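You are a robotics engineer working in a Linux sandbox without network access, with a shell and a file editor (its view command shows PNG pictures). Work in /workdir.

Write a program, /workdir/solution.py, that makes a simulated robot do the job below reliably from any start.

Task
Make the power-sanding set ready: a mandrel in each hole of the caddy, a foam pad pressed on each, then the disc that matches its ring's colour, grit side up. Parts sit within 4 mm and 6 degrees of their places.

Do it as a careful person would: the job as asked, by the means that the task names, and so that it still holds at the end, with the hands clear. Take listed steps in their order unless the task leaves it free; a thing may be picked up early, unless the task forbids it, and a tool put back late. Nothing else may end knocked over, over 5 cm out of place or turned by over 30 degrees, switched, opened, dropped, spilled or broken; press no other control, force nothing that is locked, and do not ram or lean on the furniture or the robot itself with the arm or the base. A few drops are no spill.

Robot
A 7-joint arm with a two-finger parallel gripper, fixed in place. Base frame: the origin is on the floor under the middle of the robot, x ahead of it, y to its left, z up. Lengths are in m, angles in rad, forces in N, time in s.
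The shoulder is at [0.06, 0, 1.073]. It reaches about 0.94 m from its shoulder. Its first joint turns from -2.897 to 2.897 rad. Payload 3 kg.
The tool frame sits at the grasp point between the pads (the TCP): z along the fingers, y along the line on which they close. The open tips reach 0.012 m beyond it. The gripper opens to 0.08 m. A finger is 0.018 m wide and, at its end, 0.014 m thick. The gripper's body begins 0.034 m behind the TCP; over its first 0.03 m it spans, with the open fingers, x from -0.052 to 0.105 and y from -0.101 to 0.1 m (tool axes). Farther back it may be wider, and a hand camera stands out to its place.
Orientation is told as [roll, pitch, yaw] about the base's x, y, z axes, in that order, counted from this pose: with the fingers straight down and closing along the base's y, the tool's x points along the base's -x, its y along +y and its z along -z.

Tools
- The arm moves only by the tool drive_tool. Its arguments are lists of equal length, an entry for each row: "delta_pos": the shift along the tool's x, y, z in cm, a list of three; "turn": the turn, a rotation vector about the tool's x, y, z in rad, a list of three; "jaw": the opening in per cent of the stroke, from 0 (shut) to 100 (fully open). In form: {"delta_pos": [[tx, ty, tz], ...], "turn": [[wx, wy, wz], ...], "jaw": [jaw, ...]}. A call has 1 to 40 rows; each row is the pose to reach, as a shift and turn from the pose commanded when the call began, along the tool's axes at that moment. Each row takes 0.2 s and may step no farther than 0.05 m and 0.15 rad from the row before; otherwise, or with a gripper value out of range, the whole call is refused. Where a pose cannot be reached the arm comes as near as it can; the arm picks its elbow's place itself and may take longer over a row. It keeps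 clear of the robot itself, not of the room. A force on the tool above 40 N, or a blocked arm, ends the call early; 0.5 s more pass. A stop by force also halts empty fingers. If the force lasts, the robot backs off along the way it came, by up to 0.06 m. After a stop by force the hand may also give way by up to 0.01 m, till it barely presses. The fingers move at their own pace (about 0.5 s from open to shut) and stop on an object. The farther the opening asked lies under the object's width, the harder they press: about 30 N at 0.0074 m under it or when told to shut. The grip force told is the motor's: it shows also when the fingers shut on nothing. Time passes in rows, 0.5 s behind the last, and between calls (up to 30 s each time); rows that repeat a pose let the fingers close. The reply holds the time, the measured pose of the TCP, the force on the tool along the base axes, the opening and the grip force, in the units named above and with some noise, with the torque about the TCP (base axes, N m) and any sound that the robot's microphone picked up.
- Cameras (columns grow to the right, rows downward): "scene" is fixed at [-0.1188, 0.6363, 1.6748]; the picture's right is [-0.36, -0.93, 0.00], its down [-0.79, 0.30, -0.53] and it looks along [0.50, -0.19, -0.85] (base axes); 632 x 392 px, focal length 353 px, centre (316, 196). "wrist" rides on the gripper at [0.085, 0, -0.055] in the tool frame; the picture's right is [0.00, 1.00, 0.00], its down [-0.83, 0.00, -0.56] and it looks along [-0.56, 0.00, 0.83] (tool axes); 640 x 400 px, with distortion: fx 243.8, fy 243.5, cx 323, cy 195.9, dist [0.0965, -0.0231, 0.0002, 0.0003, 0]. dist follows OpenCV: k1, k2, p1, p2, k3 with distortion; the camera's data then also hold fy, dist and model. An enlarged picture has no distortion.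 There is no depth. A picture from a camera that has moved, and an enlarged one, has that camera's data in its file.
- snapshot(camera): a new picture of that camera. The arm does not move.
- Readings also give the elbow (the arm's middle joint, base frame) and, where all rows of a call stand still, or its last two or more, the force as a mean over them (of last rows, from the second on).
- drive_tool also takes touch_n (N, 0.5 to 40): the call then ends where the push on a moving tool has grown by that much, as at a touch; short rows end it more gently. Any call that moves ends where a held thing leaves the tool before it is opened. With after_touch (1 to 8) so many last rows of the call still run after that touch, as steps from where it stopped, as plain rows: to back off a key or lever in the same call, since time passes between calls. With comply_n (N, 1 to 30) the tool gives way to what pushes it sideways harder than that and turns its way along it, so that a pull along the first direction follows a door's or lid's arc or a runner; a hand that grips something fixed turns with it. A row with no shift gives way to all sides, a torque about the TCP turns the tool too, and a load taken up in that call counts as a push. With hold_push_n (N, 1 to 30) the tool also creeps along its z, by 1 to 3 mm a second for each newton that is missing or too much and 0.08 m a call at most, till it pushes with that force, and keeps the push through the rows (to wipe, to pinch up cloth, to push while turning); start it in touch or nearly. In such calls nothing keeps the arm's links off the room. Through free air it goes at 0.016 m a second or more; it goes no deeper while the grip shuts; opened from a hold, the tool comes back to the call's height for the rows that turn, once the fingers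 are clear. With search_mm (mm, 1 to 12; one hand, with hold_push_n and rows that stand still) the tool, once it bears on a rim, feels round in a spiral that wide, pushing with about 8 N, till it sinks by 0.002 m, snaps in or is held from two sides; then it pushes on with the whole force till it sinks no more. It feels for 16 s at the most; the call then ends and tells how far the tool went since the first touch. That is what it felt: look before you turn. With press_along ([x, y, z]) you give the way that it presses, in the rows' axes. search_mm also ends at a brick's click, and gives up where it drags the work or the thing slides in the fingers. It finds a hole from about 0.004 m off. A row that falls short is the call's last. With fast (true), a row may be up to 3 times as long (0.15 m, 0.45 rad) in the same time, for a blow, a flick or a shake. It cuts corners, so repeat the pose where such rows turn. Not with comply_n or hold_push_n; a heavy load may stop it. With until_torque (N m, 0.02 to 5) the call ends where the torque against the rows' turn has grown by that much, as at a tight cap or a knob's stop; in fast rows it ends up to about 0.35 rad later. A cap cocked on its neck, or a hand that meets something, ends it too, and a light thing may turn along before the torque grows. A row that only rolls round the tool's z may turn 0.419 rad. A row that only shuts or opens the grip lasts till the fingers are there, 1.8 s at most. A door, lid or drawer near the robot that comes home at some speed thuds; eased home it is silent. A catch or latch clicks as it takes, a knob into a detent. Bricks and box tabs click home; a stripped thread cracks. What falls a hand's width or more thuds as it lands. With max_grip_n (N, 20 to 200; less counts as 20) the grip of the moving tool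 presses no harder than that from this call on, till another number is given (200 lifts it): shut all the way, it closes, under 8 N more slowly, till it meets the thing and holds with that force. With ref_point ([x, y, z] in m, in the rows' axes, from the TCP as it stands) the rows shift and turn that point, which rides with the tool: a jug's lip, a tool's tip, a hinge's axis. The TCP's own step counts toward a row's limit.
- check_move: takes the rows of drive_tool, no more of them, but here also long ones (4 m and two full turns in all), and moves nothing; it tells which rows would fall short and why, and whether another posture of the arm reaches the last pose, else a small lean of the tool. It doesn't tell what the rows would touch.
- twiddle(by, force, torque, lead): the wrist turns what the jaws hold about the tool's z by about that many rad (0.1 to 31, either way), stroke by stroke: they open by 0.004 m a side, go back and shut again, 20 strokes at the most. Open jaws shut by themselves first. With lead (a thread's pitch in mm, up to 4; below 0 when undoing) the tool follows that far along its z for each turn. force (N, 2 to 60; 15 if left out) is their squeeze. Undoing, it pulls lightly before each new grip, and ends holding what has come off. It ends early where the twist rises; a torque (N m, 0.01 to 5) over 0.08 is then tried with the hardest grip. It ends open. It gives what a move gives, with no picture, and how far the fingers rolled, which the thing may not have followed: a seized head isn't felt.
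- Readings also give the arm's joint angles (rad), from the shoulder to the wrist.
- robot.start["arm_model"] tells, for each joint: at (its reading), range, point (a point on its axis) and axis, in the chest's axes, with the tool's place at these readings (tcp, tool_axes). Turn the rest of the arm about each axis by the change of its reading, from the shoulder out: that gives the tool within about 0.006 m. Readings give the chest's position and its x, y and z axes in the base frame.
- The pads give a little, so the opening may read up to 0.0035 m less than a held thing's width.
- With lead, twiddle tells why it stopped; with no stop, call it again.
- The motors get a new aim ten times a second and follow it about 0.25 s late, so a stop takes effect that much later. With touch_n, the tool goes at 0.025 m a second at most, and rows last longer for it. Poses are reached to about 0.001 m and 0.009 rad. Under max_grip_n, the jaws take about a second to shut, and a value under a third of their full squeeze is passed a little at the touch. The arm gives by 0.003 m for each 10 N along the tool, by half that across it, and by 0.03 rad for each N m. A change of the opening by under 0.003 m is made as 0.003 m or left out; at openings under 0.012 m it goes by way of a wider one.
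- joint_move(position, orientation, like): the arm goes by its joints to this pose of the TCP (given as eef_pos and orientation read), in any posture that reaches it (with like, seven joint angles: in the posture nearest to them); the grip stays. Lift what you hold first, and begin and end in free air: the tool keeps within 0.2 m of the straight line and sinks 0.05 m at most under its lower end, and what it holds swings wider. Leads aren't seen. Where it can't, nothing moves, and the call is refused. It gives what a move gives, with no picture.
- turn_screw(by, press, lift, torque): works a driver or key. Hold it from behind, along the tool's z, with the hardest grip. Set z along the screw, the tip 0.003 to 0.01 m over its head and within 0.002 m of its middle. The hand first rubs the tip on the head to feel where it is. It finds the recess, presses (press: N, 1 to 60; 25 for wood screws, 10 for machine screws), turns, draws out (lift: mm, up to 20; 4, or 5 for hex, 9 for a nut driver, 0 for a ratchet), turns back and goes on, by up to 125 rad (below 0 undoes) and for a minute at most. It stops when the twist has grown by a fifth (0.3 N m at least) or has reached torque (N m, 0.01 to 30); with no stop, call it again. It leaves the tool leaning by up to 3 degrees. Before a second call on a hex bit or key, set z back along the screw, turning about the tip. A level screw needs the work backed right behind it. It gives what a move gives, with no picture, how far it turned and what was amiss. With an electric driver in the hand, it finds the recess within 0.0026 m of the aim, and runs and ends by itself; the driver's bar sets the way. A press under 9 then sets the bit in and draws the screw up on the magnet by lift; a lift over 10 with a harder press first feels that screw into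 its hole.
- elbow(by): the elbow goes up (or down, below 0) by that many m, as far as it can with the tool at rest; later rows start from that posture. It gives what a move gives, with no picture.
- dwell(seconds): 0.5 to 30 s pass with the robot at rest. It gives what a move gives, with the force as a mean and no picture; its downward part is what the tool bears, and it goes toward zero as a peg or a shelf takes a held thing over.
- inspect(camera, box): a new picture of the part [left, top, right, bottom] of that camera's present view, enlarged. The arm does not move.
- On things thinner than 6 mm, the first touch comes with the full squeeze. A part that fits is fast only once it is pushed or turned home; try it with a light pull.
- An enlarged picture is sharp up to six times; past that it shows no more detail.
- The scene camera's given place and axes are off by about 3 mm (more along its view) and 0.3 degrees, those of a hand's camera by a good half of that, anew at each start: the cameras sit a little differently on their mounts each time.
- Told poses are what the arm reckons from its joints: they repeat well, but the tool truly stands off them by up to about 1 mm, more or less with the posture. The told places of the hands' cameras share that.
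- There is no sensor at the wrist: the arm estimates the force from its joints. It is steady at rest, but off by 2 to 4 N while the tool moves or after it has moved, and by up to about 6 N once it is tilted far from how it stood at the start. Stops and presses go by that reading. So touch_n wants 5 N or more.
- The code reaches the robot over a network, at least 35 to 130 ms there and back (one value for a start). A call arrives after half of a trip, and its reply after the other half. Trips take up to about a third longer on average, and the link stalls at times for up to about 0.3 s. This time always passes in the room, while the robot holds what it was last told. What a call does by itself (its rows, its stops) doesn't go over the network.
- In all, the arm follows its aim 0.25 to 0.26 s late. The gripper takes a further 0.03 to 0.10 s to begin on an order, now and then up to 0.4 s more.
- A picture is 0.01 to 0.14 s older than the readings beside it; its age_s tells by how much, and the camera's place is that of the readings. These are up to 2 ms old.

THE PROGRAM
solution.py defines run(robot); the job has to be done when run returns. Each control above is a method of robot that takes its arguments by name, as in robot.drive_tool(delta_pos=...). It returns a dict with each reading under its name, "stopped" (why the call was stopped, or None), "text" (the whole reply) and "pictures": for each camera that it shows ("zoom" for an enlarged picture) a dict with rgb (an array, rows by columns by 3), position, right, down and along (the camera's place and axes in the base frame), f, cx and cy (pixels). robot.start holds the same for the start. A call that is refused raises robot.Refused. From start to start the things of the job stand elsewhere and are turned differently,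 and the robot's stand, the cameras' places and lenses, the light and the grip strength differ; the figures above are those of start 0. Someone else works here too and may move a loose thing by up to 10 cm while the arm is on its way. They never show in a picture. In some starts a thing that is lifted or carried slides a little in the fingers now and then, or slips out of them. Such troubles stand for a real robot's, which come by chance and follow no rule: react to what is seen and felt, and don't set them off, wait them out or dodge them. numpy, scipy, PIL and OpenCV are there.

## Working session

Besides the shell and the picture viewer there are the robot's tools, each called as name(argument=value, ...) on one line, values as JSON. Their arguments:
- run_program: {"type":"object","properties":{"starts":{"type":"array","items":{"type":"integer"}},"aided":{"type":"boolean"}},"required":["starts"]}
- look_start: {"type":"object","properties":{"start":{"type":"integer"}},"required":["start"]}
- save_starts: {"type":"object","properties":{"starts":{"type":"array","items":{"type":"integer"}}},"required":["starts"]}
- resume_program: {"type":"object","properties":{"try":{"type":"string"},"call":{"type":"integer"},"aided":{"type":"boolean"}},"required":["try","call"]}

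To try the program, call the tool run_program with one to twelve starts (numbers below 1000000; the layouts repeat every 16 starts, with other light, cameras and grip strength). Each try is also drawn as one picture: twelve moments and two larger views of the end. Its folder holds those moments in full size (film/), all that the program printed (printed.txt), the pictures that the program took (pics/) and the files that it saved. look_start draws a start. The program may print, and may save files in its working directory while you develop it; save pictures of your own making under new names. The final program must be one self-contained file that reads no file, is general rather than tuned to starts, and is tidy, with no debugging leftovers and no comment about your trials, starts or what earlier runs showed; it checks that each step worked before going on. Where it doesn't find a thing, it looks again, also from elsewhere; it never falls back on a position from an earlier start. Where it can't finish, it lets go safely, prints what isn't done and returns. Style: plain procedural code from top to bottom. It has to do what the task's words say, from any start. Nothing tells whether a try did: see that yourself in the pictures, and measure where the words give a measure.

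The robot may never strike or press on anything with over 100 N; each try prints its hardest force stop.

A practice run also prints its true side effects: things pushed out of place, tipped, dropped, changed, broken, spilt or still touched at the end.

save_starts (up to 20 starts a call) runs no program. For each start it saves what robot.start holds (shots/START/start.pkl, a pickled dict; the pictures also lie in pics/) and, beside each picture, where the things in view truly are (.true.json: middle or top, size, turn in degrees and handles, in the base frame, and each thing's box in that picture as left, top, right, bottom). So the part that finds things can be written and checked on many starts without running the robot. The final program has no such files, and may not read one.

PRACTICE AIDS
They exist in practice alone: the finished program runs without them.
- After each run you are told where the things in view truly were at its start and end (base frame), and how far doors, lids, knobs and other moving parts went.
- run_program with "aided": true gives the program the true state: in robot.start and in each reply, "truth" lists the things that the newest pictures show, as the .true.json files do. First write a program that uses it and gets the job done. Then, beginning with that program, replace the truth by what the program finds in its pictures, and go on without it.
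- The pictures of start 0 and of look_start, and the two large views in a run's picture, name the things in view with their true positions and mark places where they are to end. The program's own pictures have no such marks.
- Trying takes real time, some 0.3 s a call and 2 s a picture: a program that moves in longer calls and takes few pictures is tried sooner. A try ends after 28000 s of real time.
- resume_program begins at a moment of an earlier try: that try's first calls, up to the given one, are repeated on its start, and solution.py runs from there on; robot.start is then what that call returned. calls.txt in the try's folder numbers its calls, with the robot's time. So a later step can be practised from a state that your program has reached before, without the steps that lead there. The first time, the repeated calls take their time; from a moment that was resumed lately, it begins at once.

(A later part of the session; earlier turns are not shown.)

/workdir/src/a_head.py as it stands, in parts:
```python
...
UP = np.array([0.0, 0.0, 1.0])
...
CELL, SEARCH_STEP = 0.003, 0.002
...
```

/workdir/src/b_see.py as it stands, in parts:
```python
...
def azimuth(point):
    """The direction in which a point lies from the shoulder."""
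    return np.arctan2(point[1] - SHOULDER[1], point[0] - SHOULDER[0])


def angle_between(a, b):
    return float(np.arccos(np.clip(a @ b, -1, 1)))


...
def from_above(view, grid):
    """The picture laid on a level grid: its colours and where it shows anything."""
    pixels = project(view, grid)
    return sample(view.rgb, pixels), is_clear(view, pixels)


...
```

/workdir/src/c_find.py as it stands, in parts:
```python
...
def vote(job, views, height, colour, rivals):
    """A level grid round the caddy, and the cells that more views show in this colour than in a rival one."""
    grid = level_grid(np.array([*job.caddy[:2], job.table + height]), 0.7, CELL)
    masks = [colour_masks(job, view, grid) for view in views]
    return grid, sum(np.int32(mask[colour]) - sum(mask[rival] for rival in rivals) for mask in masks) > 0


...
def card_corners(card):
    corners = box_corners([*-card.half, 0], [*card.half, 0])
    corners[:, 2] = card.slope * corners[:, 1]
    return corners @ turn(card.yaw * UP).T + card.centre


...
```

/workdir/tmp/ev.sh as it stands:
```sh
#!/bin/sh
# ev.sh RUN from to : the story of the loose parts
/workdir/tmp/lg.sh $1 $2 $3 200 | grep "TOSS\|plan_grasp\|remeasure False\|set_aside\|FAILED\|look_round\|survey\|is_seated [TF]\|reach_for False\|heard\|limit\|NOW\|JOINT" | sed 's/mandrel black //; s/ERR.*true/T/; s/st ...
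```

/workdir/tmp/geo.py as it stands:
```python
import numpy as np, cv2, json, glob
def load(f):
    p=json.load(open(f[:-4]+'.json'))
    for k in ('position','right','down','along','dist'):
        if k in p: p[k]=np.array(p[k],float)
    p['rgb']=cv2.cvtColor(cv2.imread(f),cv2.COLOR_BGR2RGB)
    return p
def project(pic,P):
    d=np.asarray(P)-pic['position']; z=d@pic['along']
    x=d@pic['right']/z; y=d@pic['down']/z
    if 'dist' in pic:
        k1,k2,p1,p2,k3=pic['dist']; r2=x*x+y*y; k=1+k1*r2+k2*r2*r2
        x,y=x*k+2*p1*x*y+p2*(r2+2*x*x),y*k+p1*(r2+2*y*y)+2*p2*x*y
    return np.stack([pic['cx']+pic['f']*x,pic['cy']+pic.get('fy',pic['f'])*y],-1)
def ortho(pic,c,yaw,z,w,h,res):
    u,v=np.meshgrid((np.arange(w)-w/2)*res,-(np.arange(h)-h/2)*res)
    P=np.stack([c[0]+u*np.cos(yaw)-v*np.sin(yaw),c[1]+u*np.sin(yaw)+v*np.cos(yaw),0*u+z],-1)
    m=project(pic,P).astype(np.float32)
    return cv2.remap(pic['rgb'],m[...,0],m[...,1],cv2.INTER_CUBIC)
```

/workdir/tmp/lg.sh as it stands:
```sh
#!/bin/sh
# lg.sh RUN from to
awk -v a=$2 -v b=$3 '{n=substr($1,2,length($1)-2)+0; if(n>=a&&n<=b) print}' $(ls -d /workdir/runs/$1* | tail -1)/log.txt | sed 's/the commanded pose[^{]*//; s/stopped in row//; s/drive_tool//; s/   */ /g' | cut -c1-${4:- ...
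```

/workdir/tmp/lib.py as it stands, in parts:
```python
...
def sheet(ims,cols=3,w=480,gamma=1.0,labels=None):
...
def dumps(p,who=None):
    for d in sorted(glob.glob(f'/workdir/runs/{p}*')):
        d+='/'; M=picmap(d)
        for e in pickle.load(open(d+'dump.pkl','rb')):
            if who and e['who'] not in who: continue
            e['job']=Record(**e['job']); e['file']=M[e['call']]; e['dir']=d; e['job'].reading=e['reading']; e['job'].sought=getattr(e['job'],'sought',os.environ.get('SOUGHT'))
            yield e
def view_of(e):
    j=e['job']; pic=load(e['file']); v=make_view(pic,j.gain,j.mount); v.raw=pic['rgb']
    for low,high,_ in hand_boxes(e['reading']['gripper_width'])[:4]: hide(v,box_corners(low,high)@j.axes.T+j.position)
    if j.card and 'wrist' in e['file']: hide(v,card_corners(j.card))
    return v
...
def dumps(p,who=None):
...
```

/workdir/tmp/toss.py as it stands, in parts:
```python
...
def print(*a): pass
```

View /workdir/tmp/a.png

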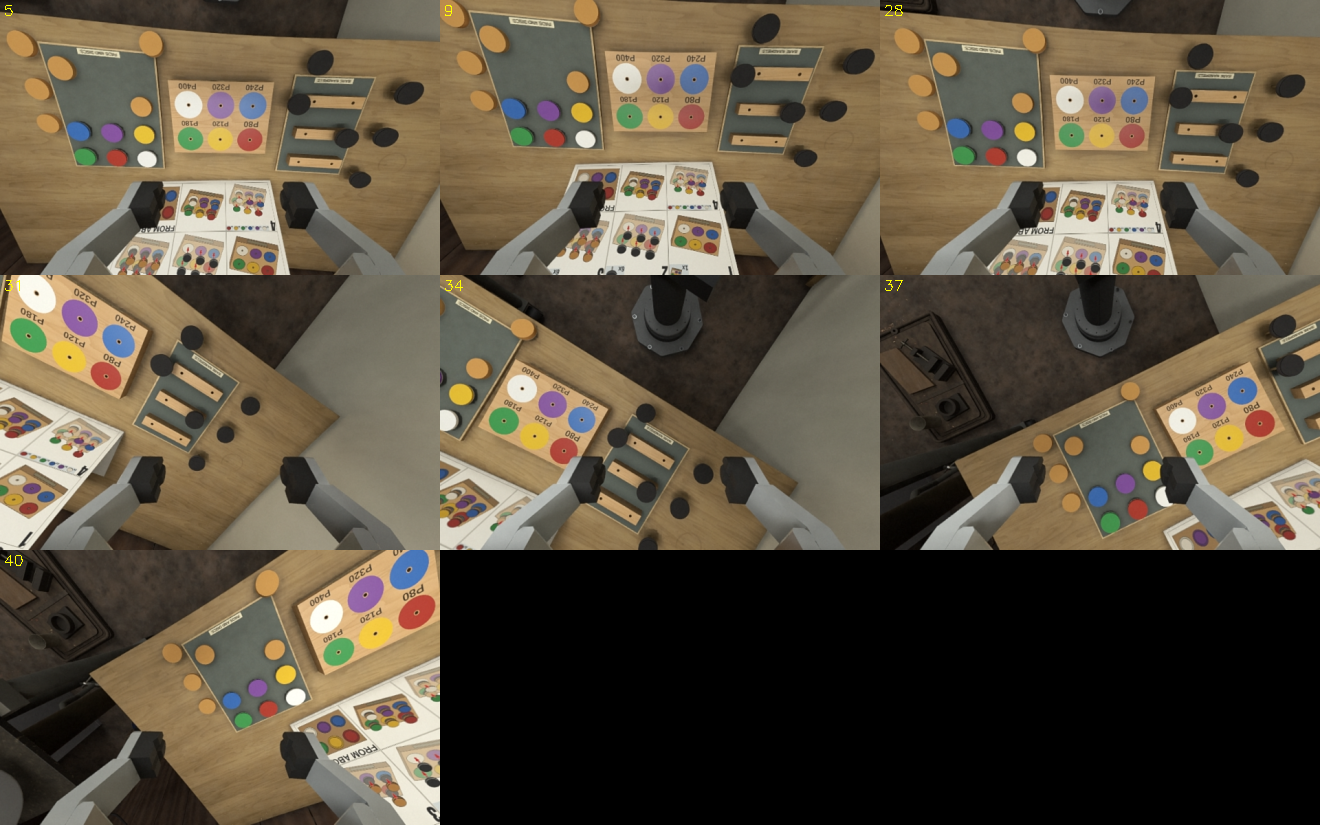

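```bash
cd /workdir/tmp; cat > t61.py <<'E'
from lib import *
E=[e for e in dumps('062_start2014') if e['call']<60]
j=E[-1]['job']; print(j.card); print([t for e in E for t in e['truth'] if 'card' in t['name']][:1])
for p in j.loose:
    if p.kind=='disc': print(p.colour,p.top,'%.2f'%p.share,'%.0f'%np.degrees(angle_between(p.axis,UP)))
V=[view_of(e) for e in E if e['call'] in (6,9)]
for e in E:
    if e['call'] in (6,9): jj=e['job']
grid,paper=vote(jj,V,0.0,'pale',['wood'])
top=np.uint8(from_above(V[1],grid)[0].clip(0,1)*255)
im=np.dstack([np.uint8(paper)*255]*3)
for q in card_corners(j.card): cv2.circle(im,tuple(np.int32((q-grid[0,0])[:2]/CELL)),3,(255,0,0),-1)
sheet([top,im],2,467)
E
python3 t61.py; cd ..; tmp/ev.sh 062_start2014 480 800 100 | awk '{print $2,$3,$4}' | sort | uniq -c | sort -rn | head -5
```

```text
namespace(centre=array([1.1 , 0.2 , 0.88]), yaw=np.float64(-2.833108575270121), half=array([0.21, 0.07]), radius=0.0, slope=1.9642857142857142)
[]
red [ 0.82 -0.26  0.76] 0.97 3
red [ 1.   -0.13  0.76] 0.72 1
red [0.98 0.02 0.77] 0.74 49
yellow [ 0.74 -0.18  0.76] 0.99 2
green [ 0.81 -0.34  0.76] 0.97 3
blue [ 0.74 -0.34  0.76] 0.99 3
blue [ 0.94 -0.13  0.75] 0.73 2
purple [ 0.74 -0.26  0.76] 0.99 3
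white [ 0.81 -0.18  0.76] 0.97 2
white [ 0.88 -0.08  0.76] 0.66 122
white [0.87 0.04 0.76] 0.61 122
white [0.95 0.04 0.78] 0.71 106
white [1.04 0.13 0.77] 0.65 44
white [0.88 0.04 0.82] 0.66 37
white [0.86 0.13 0.76] 0.60 129
white [ 0.91 -0.21  0.78] 0.75 83
white [ 0.89 -0.    0.81] 0.69 46
white [0.85 0.09 0.79] 0.85 127
     35 rm False white
     33 pg disc white
     13 reach_for False 0.39
     13 is_seated True hole
      4 reach_for False 0.40
```

View /workdir/tmp/a.png

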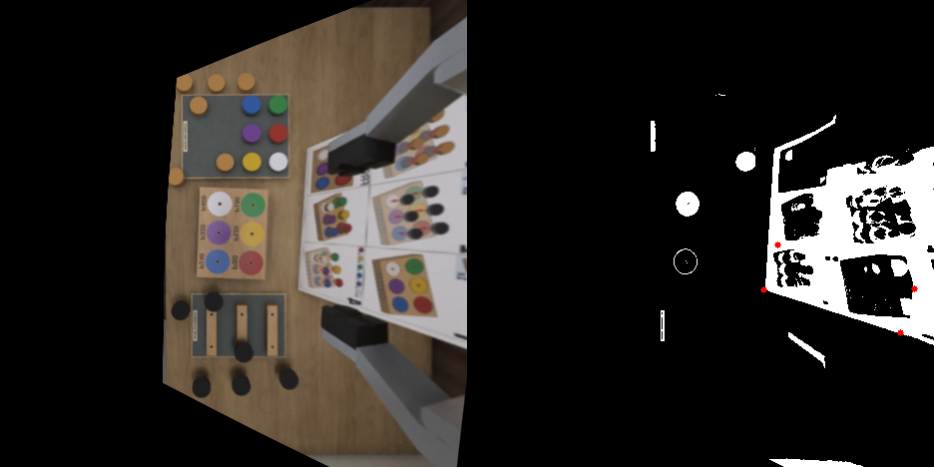

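```bash
cd /workdir; python3 - <<'E'
import glob,numpy as np
np.set_printoptions(precision=2,suppress=True)
R={}
for f in glob.glob('runs/062*/log.txt'):
    for l in open(f):
        if 'BIAS' in l:
            w=l.split(); R.setdefault(w[3],[]).append([float(x) for x in w[4:7]+w[8:11]+w[12:13]]+[int(f.split('start')[1].split('/')[0])])
for k,v in R.items():
    v=np.array(v); print(k,len(v),'d mean',v[:,:3].mean(0),'sd',v[:,:3].std(0),'aim mean',v[:,3:6].mean(0),'sd',v[:,3:6].std(0))
    t=v[:,:2]+v[:,3:5]; n=np.linalg.norm(t,axis=1); print('   total mean',t.mean(0),'pcts',np.percentile(n,[50,90]),np.sort(n)[-8:])
E
cd tmp; cat > t62.py <<'E'
from lib import *
for d in sorted(glob.glob('/workdir/runs/06[12]*')+glob.glob('/workdir/runs/04[68]*')+glob.glob('/workdir/runs/055*'),key=lambda d:int(d.split('start')[1])%16):
    j=Record(**pickle.load(open(d+'/dump.pkl','rb'))[-1]['job']); c=j.card
    if not c: print(d,None); continue
    w=lambda a:np.degrees((a+np.pi)%(2*np.pi)-np.pi)
    print('%d:%.0f/%.0f(%.0f,%.0f)'%(int(d.split('start')[1])%16,w(c.yaw+np.pi/2-azimuth(j.caddy)),w(c.yaw+np.pi/2-azimuth(c.centre)),c.centre[0]*100,c.centre[1]*100),end=' ')
E
python3 t62.py
```

```text
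mandrel 72 d mean [-0.23 -0.01 -0.46] sd [0.26 0.34 0.22] aim mean [ 0.15 -0.02  0.08] sd [0.25 0.27 0.18]
   total mean [-0.08 -0.03] pcts [0.35 0.79] [0.79 0.88 1.01 1.06 1.1  1.16 1.19 1.33]
pad 72 d mean [-0.38 -0.15  0.34] sd [0.47 0.45 0.23] aim mean [ 0.11  0.02 -0.42] sd [0.37 0.42 0.18]
   total mean [-0.27 -0.12] pcts [0.76 1.6 ] [1.6  1.66 1.76 1.79 1.8  1.8  1.88 1.99]
disc 69 d mean [-0.51 -0.07 -0.24] sd [0.6  0.61 0.25] aim mean [ 0.04 -0.38 -0.04] sd [0.52 0.78 0.2 ]
   total mean [-0.48 -0.45] pcts [1.19 2.06] [2.05 2.12 2.13 2.37 2.51 3.29 3.59 3.67]
0:-3/2(68,67) 0:-3/2(68,67) 0:-3/2(68,67) 0:-2/4(69,66) 1:5/4(63,50) 1:5/4(63,50) 1:4/4(63,50) 1:4/4(63,51) 2:-3/1(75,54) 2:-3/1(75,54) 2:-3/1(75,54) 3:-16/-10(64,65) 3:-15/-8(64,65) 3:-16/-10(64,66) 3:-16/-10(64,65) 4:6/4(75,54) 4:6/4(75,53) 4:6/4(75,54) 4:6/4(75,53) 5:3/-3(61,54) 5:3/-3(60,54) 5:3/-3(61,54) 5:3/-3(60,54) 5:3/-3(61,54) 6:-18/-8(58,64) 6:-18/-8(58,64) 6:-18/-8(58,64) 6:-18/-10(56,66) /workdir/runs/055_start2006 None
7:3/-0(56,59) 7:3/-0(56,59) 7:3/-0(56,59) 7:3/1(57,59) 8:12/5(71,49) 8:12/5(70,50) 8:12/6(72,49) 8:13/5(70,50) 9:-0/4(74,55) 9:-0/4(74,54) 10:-11/-3(59,56) 10:-10/-3(59,56) 11:-7/-6(53,61) 12:-6/-5(59,62) 12:-6/-5(59,62) 12:-4/-3(60,61) 12:-6/-5(59,62) 13:-6/-4(65,64) 13:-6/-3(65,63) 13:-6/-3(65,64) 14:-75/-83(110,20) 14:-0/3(98,-1) 14:1/4(96,-0) 14:2/5(96,-2) 15:3/2(91,-8) 15:3/2(91,-9) 15:3/2(91,-9) 
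```

```bash
cd /workdir && wc -l src/*.py && cat build.sh
```

```text
   75 src/a_head.py
  403 src/b_see.py
  292 src/c_find.py
  290 src/d_move.py
  686 src/e_job.py
  124 src/z_dev.py
 1870 total
#!/bin/sh
# ./build.sh dev -> with logging appendix;  ./build.sh -> final program
cd /workdir
if [ "$1" = dev ]; then cat src/[a-y]_*.py src/z_dev.py $2 > solution.py; else cat src/[a-y]_*.py > solution.py; fi
python3 -m py_compile solution.py && rm -rf __pycache__ && wc -l solution.py
```

```bash
cd /workdir && cat src/a_head.py src/b_see.py
```

```text
"""Makes the power-sanding set ready: six mandrels, then six foam pads, then six discs.

Every part is found in the pictures, measured by fitting its rims to the edges in a close look,
measured again in the hand, and checked once more where it was put.
"""
from functools import lru_cache
from itertools import product
from types import SimpleNamespace as Record

import cv2
import numpy as np
from scipy.ndimage import maximum_filter1d
from scipy.optimize import linear_sum_assignment
from scipy.spatial.transform import Rotation

UP = np.array([0.0, 0.0, 1.0])

# The parts, in the order in which they go on: the radius and the depth under the top face of each circular edge.
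PROFILE = {
    "mandrel": [(0.025, 0.0), (0.025, 0.0014), (0.025, 0.01), (0.0089, 0.0162), (0.0081, 0.0232),
                (0.003, 0.0232), (0.003, 0.0465)],
    "pad": [(0.025, 0.0), (0.025, 0.011), (0.025, 0.0123)],
    "disc": [(0.026, 0.0), (0.026, 0.0038), (0.026, 0.005)],
}
KINDS = list(PROFILE)
THICKNESS = {"mandrel": 0.0096, "pad": 0.012, "disc": 0.005}
RISE = {"mandrel": 0.023, "pad": 0.012, "disc": 0.005}
SHANK = 0.024
HUES = {"red": 3, "yellow": 46, "green": 135, "blue": 215, "purple": 275}
COLOURS = [*HUES, "white"]
KIND_OF = {"black": "mandrel", "orange": "pad", **{colour: "disc" for colour in COLOURS}}
REST_HEIGHT = {"mandrel": 0.047, "pad": 0.012, "disc": 0.02}

# What betrays a part: a patch in a mask, the part's colour and the patch's least half-width. Slim ones stand on edge.
SLIM = 0.004
SIGNS = [("black", "black", 0.008), *[(colour, colour, 0.011) for colour in ["orange", *COLOURS]],
         ("dim", "black", 0.0065), ("orange", "orange", 0.0035)]
FAINT_SIGNS = [*[(colour, colour, 0.001) for colour in HUES], ("dull", "white", 0.001)]

# The caddy, about the middle of its six holes and with the red ring's row first, and the things around it.
HOLES = np.array([[x, y, 0.0] for y in (0.046, -0.046) for x in (-0.08, 0.0, 0.08)])
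RING_RADIUS = 0.034
CADDY_MIDDLE, CADDY_HALF, CADDY_HEIGHT = (0.0, -0.008, 0.0), (0.125, 0.095), 0.036
TRAY_HEIGHT = 0.009
BAR_PITCH, BAR_HALF, BAR_HEIGHT = 0.085, (0.015, 0.071), 0.033
CARD_WIDTH, CARD_HEIGHT, CARD_LEAN = 0.42, 0.275, 0.14
WOOD_HUE, MAT_HUE = 34, 130
WOOD_RGB, RINGS_RGB = np.array([0.49, 0.407, 0.3]), np.array([0.55, 0.52, 0.51])
CELL, SEARCH_STEP = 0.003, 0.002

# Overviews: the direction from the caddy's, the distance from the shoulder and the hand's lean.
STATIONS = [((0.0, 0.6, -0.3), (0.55, 0.6, -0.22), (0.5, 0.54, -0.55), (-0.5, 0.54, -0.55), (-0.55, 0.6, -0.22)),
            ((0.0, 0.54, -0.55), (0.35, 0.7, -0.1), (0.7, 0.55, -0.3), (-0.35, 0.7, -0.1), (-0.7, 0.55, -0.3))]

# The robot.
SHOULDER = np.array([0.06, 0.0, 1.073])
DOWN = np.diag([-1.0, 1.0, -1.0])
REACH = (0.28, 0.716)
WRIST_MIDDLE, WRIST_RANGE = 0.87, 2.5
STROKE = 0.08
FINGER_END, FINGER_HALF = 0.012, 0.009
MARGIN, WALL_MARGIN = 0.012, 0.05

# How the parts are handled: jaw openings, leans of the hand, and the push that makes a part fast.
OPEN, RELEASE = 0.068, 0.058
GRIP = {"mandrel": 0.032, "pad": 0.035, "disc": 0.046, "shank": 0.002}
GRIP_DEPTH = {"mandrel": 0.003, "pad": 0.006, "disc": 0.0065, "shank": 0.04}
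LEANS = np.radians([0, -10, 10, -18, 18, -26, 26, -33, 33, -39, 39, -45, 45, -52])
STEEP_LEANS = np.radians([54, -60, 63, -70, 72, -80, 81, 90])
LYING = {"mandrel": 1.04, "pad": 0.0, "disc": 0.0}
TIPPING = {"mandrel": 1.8, "pad": 1.15, "disc": 1.3}
ROLL_PUSH = 0.004
PRESS = 15


# ---------------------------------------------------------------- geometry

def unit(v):
    return v / np.linalg.norm(v, axis=-1, keepdims=True)


def turn(rotvec):
    return Rotation.from_rotvec(rotvec).as_matrix()


def heading(angle):
    return np.array([np.cos(angle), np.sin(angle), 0.0])


def azimuth(point):
    """The direction in which a point lies from the shoulder."""
    return np.arctan2(point[1] - SHOULDER[1], point[0] - SHOULDER[0])


def angle_between(a, b):
    return float(np.arccos(np.clip(a @ b, -1, 1)))


def swing(axis):
    """The rotation vector of the shortest turn that takes the vertical to this axis."""
    side = np.cross(UP, axis)
    size = np.linalg.norm(side)
    return angle_between(UP, axis) * (side / size if size > 1e-9 else heading(0))


def spokes(axis, count):
    """Unit vectors evenly around an axis."""
    angles = (np.arange(count) + 0.5) * 2 * np.pi / count
    return np.stack([np.cos(angles), np.sin(angles), 0 * angles], 1) @ turn(swing(axis)).T


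AROUND = spokes(UP, 72)


def box_corners(low, high):
    return np.array([[x, y, z] for x in (low[0], high[0]) for y in (low[1], high[1]) for z in (low[2], high[2])])


def part_at(kind, middle, axis):
    """A part, given by the middle of its wide end and by its axis, which points out of its top face."""
    return Record(kind=kind, top=middle + THICKNESS[kind] / 2 * axis, axis=axis)


def middle_of(part):
    return part.top - THICKNESS[part.kind] / 2 * part.axis


def part_points(part):
    """Points on the edges of a part."""
    return np.vstack([part.top - depth * part.axis + radius * spokes(part.axis, 16) for radius, depth in PROFILE[part.kind]])


# ---------------------------------------------------------------- pictures

def camera_axes(picture):
    return np.array([picture["right"], picture["down"], picture["along"]], float)


def balanced(rgb, gain):
    """Colours with a gain applied. An overexposed channel is raised to what the other two suggest."""
    red, green, blue = np.moveaxis(np.float32(rgb * gain / 255), 2, 0)
    burnt = np.moveaxis(rgb > 250, 2, 0)
    green = np.maximum(green, burnt[1] * blue)
    blue = np.maximum(blue, burnt[2] * green)
    red = np.maximum(red, burnt[0] * (green + 0.85 * np.clip(green - blue, 0, blue)))
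    return np.dstack([red, green, blue])


def make_view(picture, gain=1.0, mount=np.zeros(6)):
    """A picture with its colours balanced and its camera's place corrected."""
    axes = camera_axes(picture)
    rgb = cv2.GaussianBlur(balanced(picture["rgb"], gain), (0, 0), 0.9)
    mix = np.float32([[1 / 3, 1 / 3, 1 / 3], [1.3, -1.3, 0], [0.6, 0.6, -1.2]])
    return Record(eye=np.array(picture["position"]) + mount[:3] @ axes, axes=turn(mount[3:]) @ axes,
                  focal=np.array([picture["f"], picture.get("fy", picture["f"])]),
                  centre=np.array([picture["cx"], picture["cy"]]) - 0.5,
                  dist=picture.get("dist", np.zeros(5)), rgb=rgb, tones=rgb @ mix.T,
                  clear=np.ones(rgb.shape[:2], np.uint8), covers=[])


def project(view, points):
    """Pixel positions of points; those behind the camera land far outside the picture."""
    local = (points - view.eye) @ view.axes.T
    flat = local[..., :2] / np.maximum(local[..., 2:], 0.005)
    r2 = np.minimum((flat ** 2).sum(-1, keepdims=True), 3.0)
    k1, k2, _, _, k3 = view.dist
    return view.centre + view.focal * flat * (1 + r2 * (k1 + r2 * (k2 + r2 * k3)))


def sample(image, pixels):
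    """The image's values at a 2-d array of pixel positions, zero outside it."""
    return cv2.remap(image, np.float32(pixels), None, cv2.INTER_LINEAR)


def is_clear(view, pixels):
    height, width = view.clear.shape
    inside = ((pixels > 2) & (pixels < [width - 3, height - 3])).all(-1)
    return inside & (sample(view.clear, pixels.reshape(-1, *pixels.shape[-2:])).reshape(inside.shape) > 0)


def hide(view, points):
    """Marks the outline of these points as showing nothing of interest."""
    pixels = np.clip(project(view, points), -5000, 5000)
    cv2.fillConvexPoly(view.clear, cv2.convexHull(np.int32(pixels.round())), 0)


def is_covered(view, points):
    """Which points lie behind the top of one of the blocks that are noted as the view's covers."""
    covered = np.zeros(len(points), bool)
    for thing in view.covers:
        beside, _ = offsets_from(thing, at_height(view, points, thing.centre[2]))
        covered |= (beside < 0.002) & (points[:, 2] < thing.centre[2] - 0.003)
    return covered


def level_grid(centre, half, step):
    """A square of points on the level plane through centre, indexed by [y, x]."""
    span = np.arange(-half, half + step / 2, step)
    x, y = np.meshgrid(span, span)
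    return np.stack([x, y, 0 * x], -1) + centre


def from_above(view, grid):
    """The picture laid on a level grid: its colours and where it shows anything."""
    pixels = project(view, grid)
    return sample(view.rgb, pixels), is_clear(view, pixels)


def at_height(view, points, height):
    """Where the lines of sight to points meet a level plane."""
    return view.eye + (points - view.eye) * (height - view.eye[2]) / (points[..., 2:] - view.eye[2])


def disk(radius):
    return cv2.getStructuringElement(cv2.MORPH_ELLIPSE, (2 * int(radius) + 1,) * 2)


def tidy(mask, operation, radius):
    return cv2.morphologyEx(np.uint8(mask), operation, disk(radius)) > 0


def hue_gap(hue, other):
    return np.abs((hue - other + 180) % 360 - 180)


def is_grey(hue, saturation):
    """Whether a colour is grey, or only tinged by the light that the table throws back."""
    return saturation < np.where(hue_gap(hue, WOOD_HUE) < 10, 0.32, 0.24)


def has_colour(rgb, colour):
    """Which pixels may show a part of this colour, in light or in shade."""
    hue, saturation, value = cv2.split(cv2.cvtColor(np.float32(rgb), cv2.COLOR_RGB2HSV))
    if colour == "black":
        return (value < 0.15) | (is_grey(hue, saturation) & (value < 0.42))
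    if colour == "white":
        return is_grey(hue, saturation) & (value > 0.24)
    return (hue_gap(hue, HUES.get(colour, WOOD_HUE)) < 25) & (saturation > (0.48 if colour == "orange" else 0.24))


def median_colour(view, points):
    """Hue, saturation and value that the picture shows at these points."""
    pixels = project(view, points)[None]
    rgb = np.median(sample(view.rgb, pixels)[0], axis=0)
    return cv2.cvtColor(np.float32([[rgb]]), cv2.COLOR_RGB2HSV)[0, 0]


# ---------------------------------------------------------------- fitting models to edges

def nearest_edges(view, pixels, normals, reach):
    """For each pixel, the distance along its normal to the best edge within reach, and its contrast."""
    steps = np.arange(-int(reach) - 3, int(reach) + 4)
    across = normals[:, ::-1] * [1, -1]
    lines = pixels[:, None] + steps[None, :, None] * normals[:, None]
    profile = sum(sample(view.tones, lines + side * across[:, None]) for side in (-1.5, 0, 1.5)) / 3
    slope = np.linalg.norm(profile[:, 2:] - profile[:, :-2], axis=2)
    before, here, after = slope[:, :-2], slope[:, 1:-1], slope[:, 2:]
    contrast = here / (profile[:, 2:-2, 0] + 0.08) * ((here >= before) & (here > after))
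    contrast *= is_clear(view, lines[:, 2:-2])
    steps = steps[2:-2]
    best = np.argmax(contrast / (contrast + 0.2) * np.exp(-0.7 * (steps / reach) ** 2), axis=1)
    rows = np.arange(len(best))
    bend = np.minimum(before - 2 * here + after, -1e-9)[rows, best]
    return steps[best] + np.clip(0.5 * (before - after)[rows, best] / bend, -1, 1), contrast[rows, best]


def fit_edges(views, model, start, spread, reaches):
    """Moves a model's parameters until its edges lie on those of the pictures.

    model(parameters, view) gives points on its edges, their directions and their weights (0 if hidden).
    spread is how far each parameter is expected from start; reaches are the search widths in metres.
    Returns the parameters and the share of the edges that was found.
    """
    values, spread = np.array(start, float), np.array(spread, float)
    share = 0.0
    for reach in reaches:
        slopes, gaps, trust, scales, found, total = [], [], [], [], 0.0, 0.0
        for view in views:
            points, directions, weights = model(values, view)
            pixels = project(view, points)
            use = (weights > 0) & is_clear(view, pixels[None])[0] & ~is_covered(view, points)
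            if use.sum() < 8:
                continue
            pixels = pixels[use]
            normals = unit(project(view, (points + 1e-4 * directions)[use]) - pixels)[:, ::-1] * [1, -1]
            size = view.focal[0] / max(np.median((points[use] - view.eye) @ view.axes[2]), 0.02)
            width = max(reach * size, 2.0)
            gap, contrast = nearest_edges(view, pixels, normals, width)
            shifted = [project(view, model(values + step, view)[0][use]) for step in np.diag(spread * 1e-3)]
            slopes.append(np.stack([((s - pixels) * normals).sum(1) * 1e3 for s in shifted], 1))
            sure = np.clip((contrast - 0.02) / 0.04, 0, 1)
            gaps.append(gap)
            trust.append(weights[use] * sure)
            scales.append(np.full(len(gap), 0.2 + width / 5))
            found += (weights[use] * sure * np.clip(2 - np.abs(gap) / max(0.8, 0.0002 * size), 0, 1)).sum()
            total += weights[use].sum()
        if not slopes:
            return values, 0.0
        slopes, gaps, trust, scales = map(np.concatenate, (slopes, gaps, trust, scales))
        share = found / max(total, 30)
        step = np.zeros(len(values))
        for looseness in (3, 1.5, 1, 1):
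            weights = trust / (1 + ((gaps - slopes @ step) / (scales * looseness)) ** 2) ** 2 / (2 * scales) ** 2
            step = np.linalg.solve(slopes.T @ (weights[:, None] * slopes) + np.eye(len(values)),
                                   slopes.T @ (weights * gaps) - (values - start) / spread)
        values = values + step * spread
    return values, share


@lru_cache
def flanks(kind):
    """Radius and depth of points along the steep stretches of a part's profile, two millimetres apart."""
    profile = np.array(PROFILE[kind])
    return np.vstack([np.linspace(upper, lower, int((lower - upper)[1] / 0.002) + 2)[1:-1]
                      for upper, lower in zip(profile, profile[1:]) if (lower - upper)[1] > abs(lower - upper)[0]])


def part_edges(kind, eye):
    """An upright part's edges about its middle, as seen from eye: its outline counts most."""
    half = THICKNESS[kind] / 2
    profile = np.array([(0.0, 0.0), *PROFILE[kind], (0.0, PROFILE[kind][-1][1])])
    radius, depth = profile[1:-1].T[..., None]
    circles = radius[..., None] * AROUND + (half - depth)[..., None] * UP
    outward, upward = ((eye - circles) * AROUND).sum(2), (eye - circles)[..., 2]
    out, down = np.diff(profile, axis=0).T[..., None]
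    facing = np.int32(down[:-1] * outward + out[:-1] * upward > 0) + (down[1:] * outward + out[1:] * upward > 0)
    facing[(facing == 1) & (out[:-1] * down[1:] < down[:-1] * out[1:])] = 0

    toward = eye * [1, 1, 0] + 1e-9
    width, level = flanks(kind).T[..., None]
    cosine = np.minimum(width / np.linalg.norm(toward), 0.99)
    sine = np.sqrt(1 - cosine ** 2)
    lines = [width * (cosine * unit(toward) + sign * sine * np.cross(UP, unit(toward))) + (half - level) * UP for sign in (-1, 1)]

    points = np.vstack([*circles, *lines])
    directions = np.vstack([*[np.cross(UP, AROUND)] * len(circles), [UP] * 2 * len(width)])
    weights = np.append(np.choose(facing, [0.0, 1.0, 0.3]) * radius / radius[0], [sine * (1 - unit(eye)[2] ** 2)] * 2)
    under = -half - points[:, 2]
    crossing = points + (eye - points) * (under / np.maximum(eye[2] - points[:, 2], 1e-6))[:, None]
    weights[(under > 0.001) & (np.linalg.norm(crossing[:, :2], axis=1) < radius[0] + 0.001)] = 0
    return points, directions, weights


def fit_part(views, part, reach=0.006, spread=(0.01, 0.01, 0.01, 0.1, 0.1), across=heading(0), width=None):
    """Fits a part's pose to the pictures.

    spread is how far it may be shifted along, and tilted about, its own axes, of which y lies along across.
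    width is what a soft part is squeezed to, roughly along across.
    """
    ahead = unit(np.cross(across, part.axis) + 1e-6)
    frame = np.column_stack([ahead, np.cross(part.axis, ahead), part.axis])

    def pose(values):
        return middle_of(part) + frame @ values[:3], frame @ turn([*values[3:5], 0])

    def model(values, view):
        middle, shape = pose(values)
        if width:
            line = heading(np.pi / 2 + values[6])
            shape = shape @ (np.eye(3) + np.outer(line, line) * (values[5] / PROFILE[part.kind][0][0] / 2 - 1))
        points, directions, weights = part_edges(part.kind, np.linalg.solve(shape, view.eye - middle))
        return middle + points @ shape.T, directions @ shape.T, weights

    start, spread = ([0] * 5 + [width, 0], [*spread, 0.0001, 0.1]) if width else ([0] * 5, spread)
    values, share = fit_edges(views, model, start, spread, [*np.geomspace(reach, 0.0005, 6), 0.0004, 0.0004])
    middle, axes = pose(values)
    return Record(**vars(part_at(part.kind, middle, axes[:, 2])), share=share)


def best_fit(fits):
    return max(fits, key=lambda fit: fit.share)


def hole_places(pose):
    """The holes of a caddy whose pose is x, y, z and yaw."""
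    return HOLES @ turn(pose[3] * UP).T + pose[:3]


def ring_edges(middles):
    points = np.vstack([middle + RING_RADIUS * AROUND for middle in middles])
    return points, np.tile(np.cross(UP, AROUND), (len(middles), 1)), np.ones(len(points))


def fit_caddy(views, pose, reach=0.012, height_spread=0.02):
    return fit_edges(views, lambda values, view: ring_edges(hole_places(values)), pose,
                     [0.02, 0.02, height_spread, 0.1], np.geomspace(reach, 0.0006, 8))


def fit_mount(views, pose):
    """Finds the caddy's pose together with how the hand's camera sits on its mount."""
    def model(values, view):
        points, directions, weights = ring_edges(hole_places(values))
        local = ((points - view.eye) @ view.axes.T - values[4:7]) @ turn(values[7:]).T
        return view.eye + local @ view.axes, directions, weights

    values, share = fit_edges(views, model, [*pose, *np.zeros(6)], [0.02] * 3 + [0.1] + [0.002] * 3 + [0.003] * 3,
                              np.geomspace(0.008, 0.0005, 9))
    return values[:4], values[4:], share


def edge_field(view, grid):
    """How the edges run at the points of a grid: their doubled angle, as two images."""
    tones = sample(view.tones, project(view, grid))
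    gx, gy = cv2.Sobel(tones, -1, 1, 0) / 8, cv2.Sobel(tones, -1, 0, 1) / 8
    power = (gx ** 2 + gy ** 2).sum(2) + (0.04 * (tones[..., 0] + 0.1)) ** 2
    return np.dstack([(gx ** 2 - gy ** 2).sum(2), 2 * (gx * gy).sum(2)]) / power[..., None]


@lru_cache
def templates(kind):
    """Axes all round, and for each the edge field of a part that is seen from straight above."""
    count, half, eye = 300, 22, 0.25 * UP
    levels = 1 - (2 * np.arange(count if kind == "mandrel" else count // 2 + 8) + 1) / count
    axes = [np.sqrt(1 - z ** 2) * heading(2.4 * index) + z * UP for index, z in enumerate(levels)]
    fields = []
    for axis in axes:
        frame = turn(swing(axis))
        points, directions, weights = part_edges(kind, eye @ frame)
        points, (dx, dy, _) = points @ frame.T, frame @ directions.T
        column, row = np.int32(points[:, :2] * eye[2] / (eye[2] - points[:, 2:]) / SEARCH_STEP + half + 0.5).clip(0, 2 * half).T
        length = np.hypot(dx, dy) + 1e-9
        field = np.zeros((2 * half + 1, 2 * half + 1, 2), np.float32)
        np.add.at(field, (row, column), np.stack([dy ** 2 - dx ** 2, -2 * dx * dy], 1) * (weights / length)[:, None])
        fields.append(cv2.GaussianBlur(field, (0, 0), 0.6) / (weights @ length + 40))
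    return np.array(axes), np.array(fields)


def search_part(view, kind, colour, point, heights):
    """The likeliest poses, in any posture, of a part that shows near a point and lies between two heights."""
    axes, fields = templates(kind)
    frame = turn(swing(unit(view.eye - point)))
    size, slack = fields.shape[1], 12
    offsets = level_grid(np.zeros(3), (size // 2 + slack) * SEARCH_STEP, SEARCH_STEP) @ frame.T
    far, near = (np.linalg.norm(at_height(view, point, min(height, view.eye[2] - 0.03)) - view.eye) for height in heights)
    guesses = []
    for distance in np.geomspace(near, far, int(np.log(far / near) / 0.08) + 2):
        grid = view.eye - distance * frame[:, 2] + offsets
        field = edge_field(view, grid) * is_clear(view, project(view, grid))[..., None]
        windows = np.lib.stride_tricks.sliding_window_view(field, fields.shape[1:])
        scores = windows.reshape(-1, fields[0].size) @ fields.reshape(len(axes), -1).T
        inner = np.s_[size // 2:-(size // 2), size // 2:-(size // 2)]
        coloured = cv2.blur(np.float32(has_colour(from_above(view, grid)[0], colour)), (5, 5))
        scores *= np.clip(2 * coloured[inner], 0, 1).reshape(-1, 1)
        middles = grid[inner].reshape(-1, 3)
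        guesses += [(scores[:, k].max(), middles[scores[:, k].argmax()], frame @ axes[k]) for k in np.argsort(-scores.max(0))[:12]]
    chosen = []
    for _, middle, axis in sorted(guesses, key=lambda guess: -guess[0]):
        if all(angle_between(axis, other.axis) > 0.25 or np.linalg.norm(middle - middle_of(other)) > 0.025 for other in chosen):
            chosen.append(part_at(kind, middle, axis))
    return chosen[:7]


def search_caddy(view, centre, half, heights):
    """Looks for the pattern of six rings on level planes. Returns the best pose and its share of edges."""
    step = 0.003
    offsets = level_grid(np.zeros(3), RING_RADIUS + 3 * step, step)
    ring = np.exp(-0.5 * ((np.linalg.norm(offsets, axis=2) - RING_RADIUS) / (0.7 * step)) ** 2)
    double = 2 * np.arctan2(offsets[..., 1], offsets[..., 0])
    yaws = np.radians(np.arange(0, 180, 2))
    patterns = np.array([hole_places(np.array([0, 0, 0, yaw])) for yaw in yaws])
    guesses = []
    for height in heights:
        grid = level_grid(np.array([*centre[:2], height]), half, step)
        field = edge_field(view, grid)
        response = (cv2.filter2D(field[..., 0], -1, ring * np.cos(double))
                    + cv2.filter2D(field[..., 1], -1, ring * np.sin(double))) / np.float32(ring.sum())
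        near = cv2.dilate(response, disk(1))
        peaks = np.flatnonzero(response == cv2.dilate(response, disk(8)))
        peaks = grid.reshape(-1, 3)[peaks[np.argsort(-response.flat[peaks])[:8]]]
        middles = (peaks[:, None, None] - patterns[None]).reshape(-1, 3)
        turns = np.broadcast_to(np.arange(len(yaws))[None, :, None], (len(peaks), len(yaws), 6)).ravel()
        scores = sample(near, (middles[:, None] + patterns[turns] - grid[0, 0])[..., :2] / step).mean(1)
        best = np.argmax(scores)
        guesses.append((scores[best], [*middles[best], yaws[turns[best]]]))
    fits = [fit_caddy([view], pose, 0.008) for _, pose in sorted(guesses, reverse=True)[:3]]
    return max(fits, key=lambda fit: fit[1])
```

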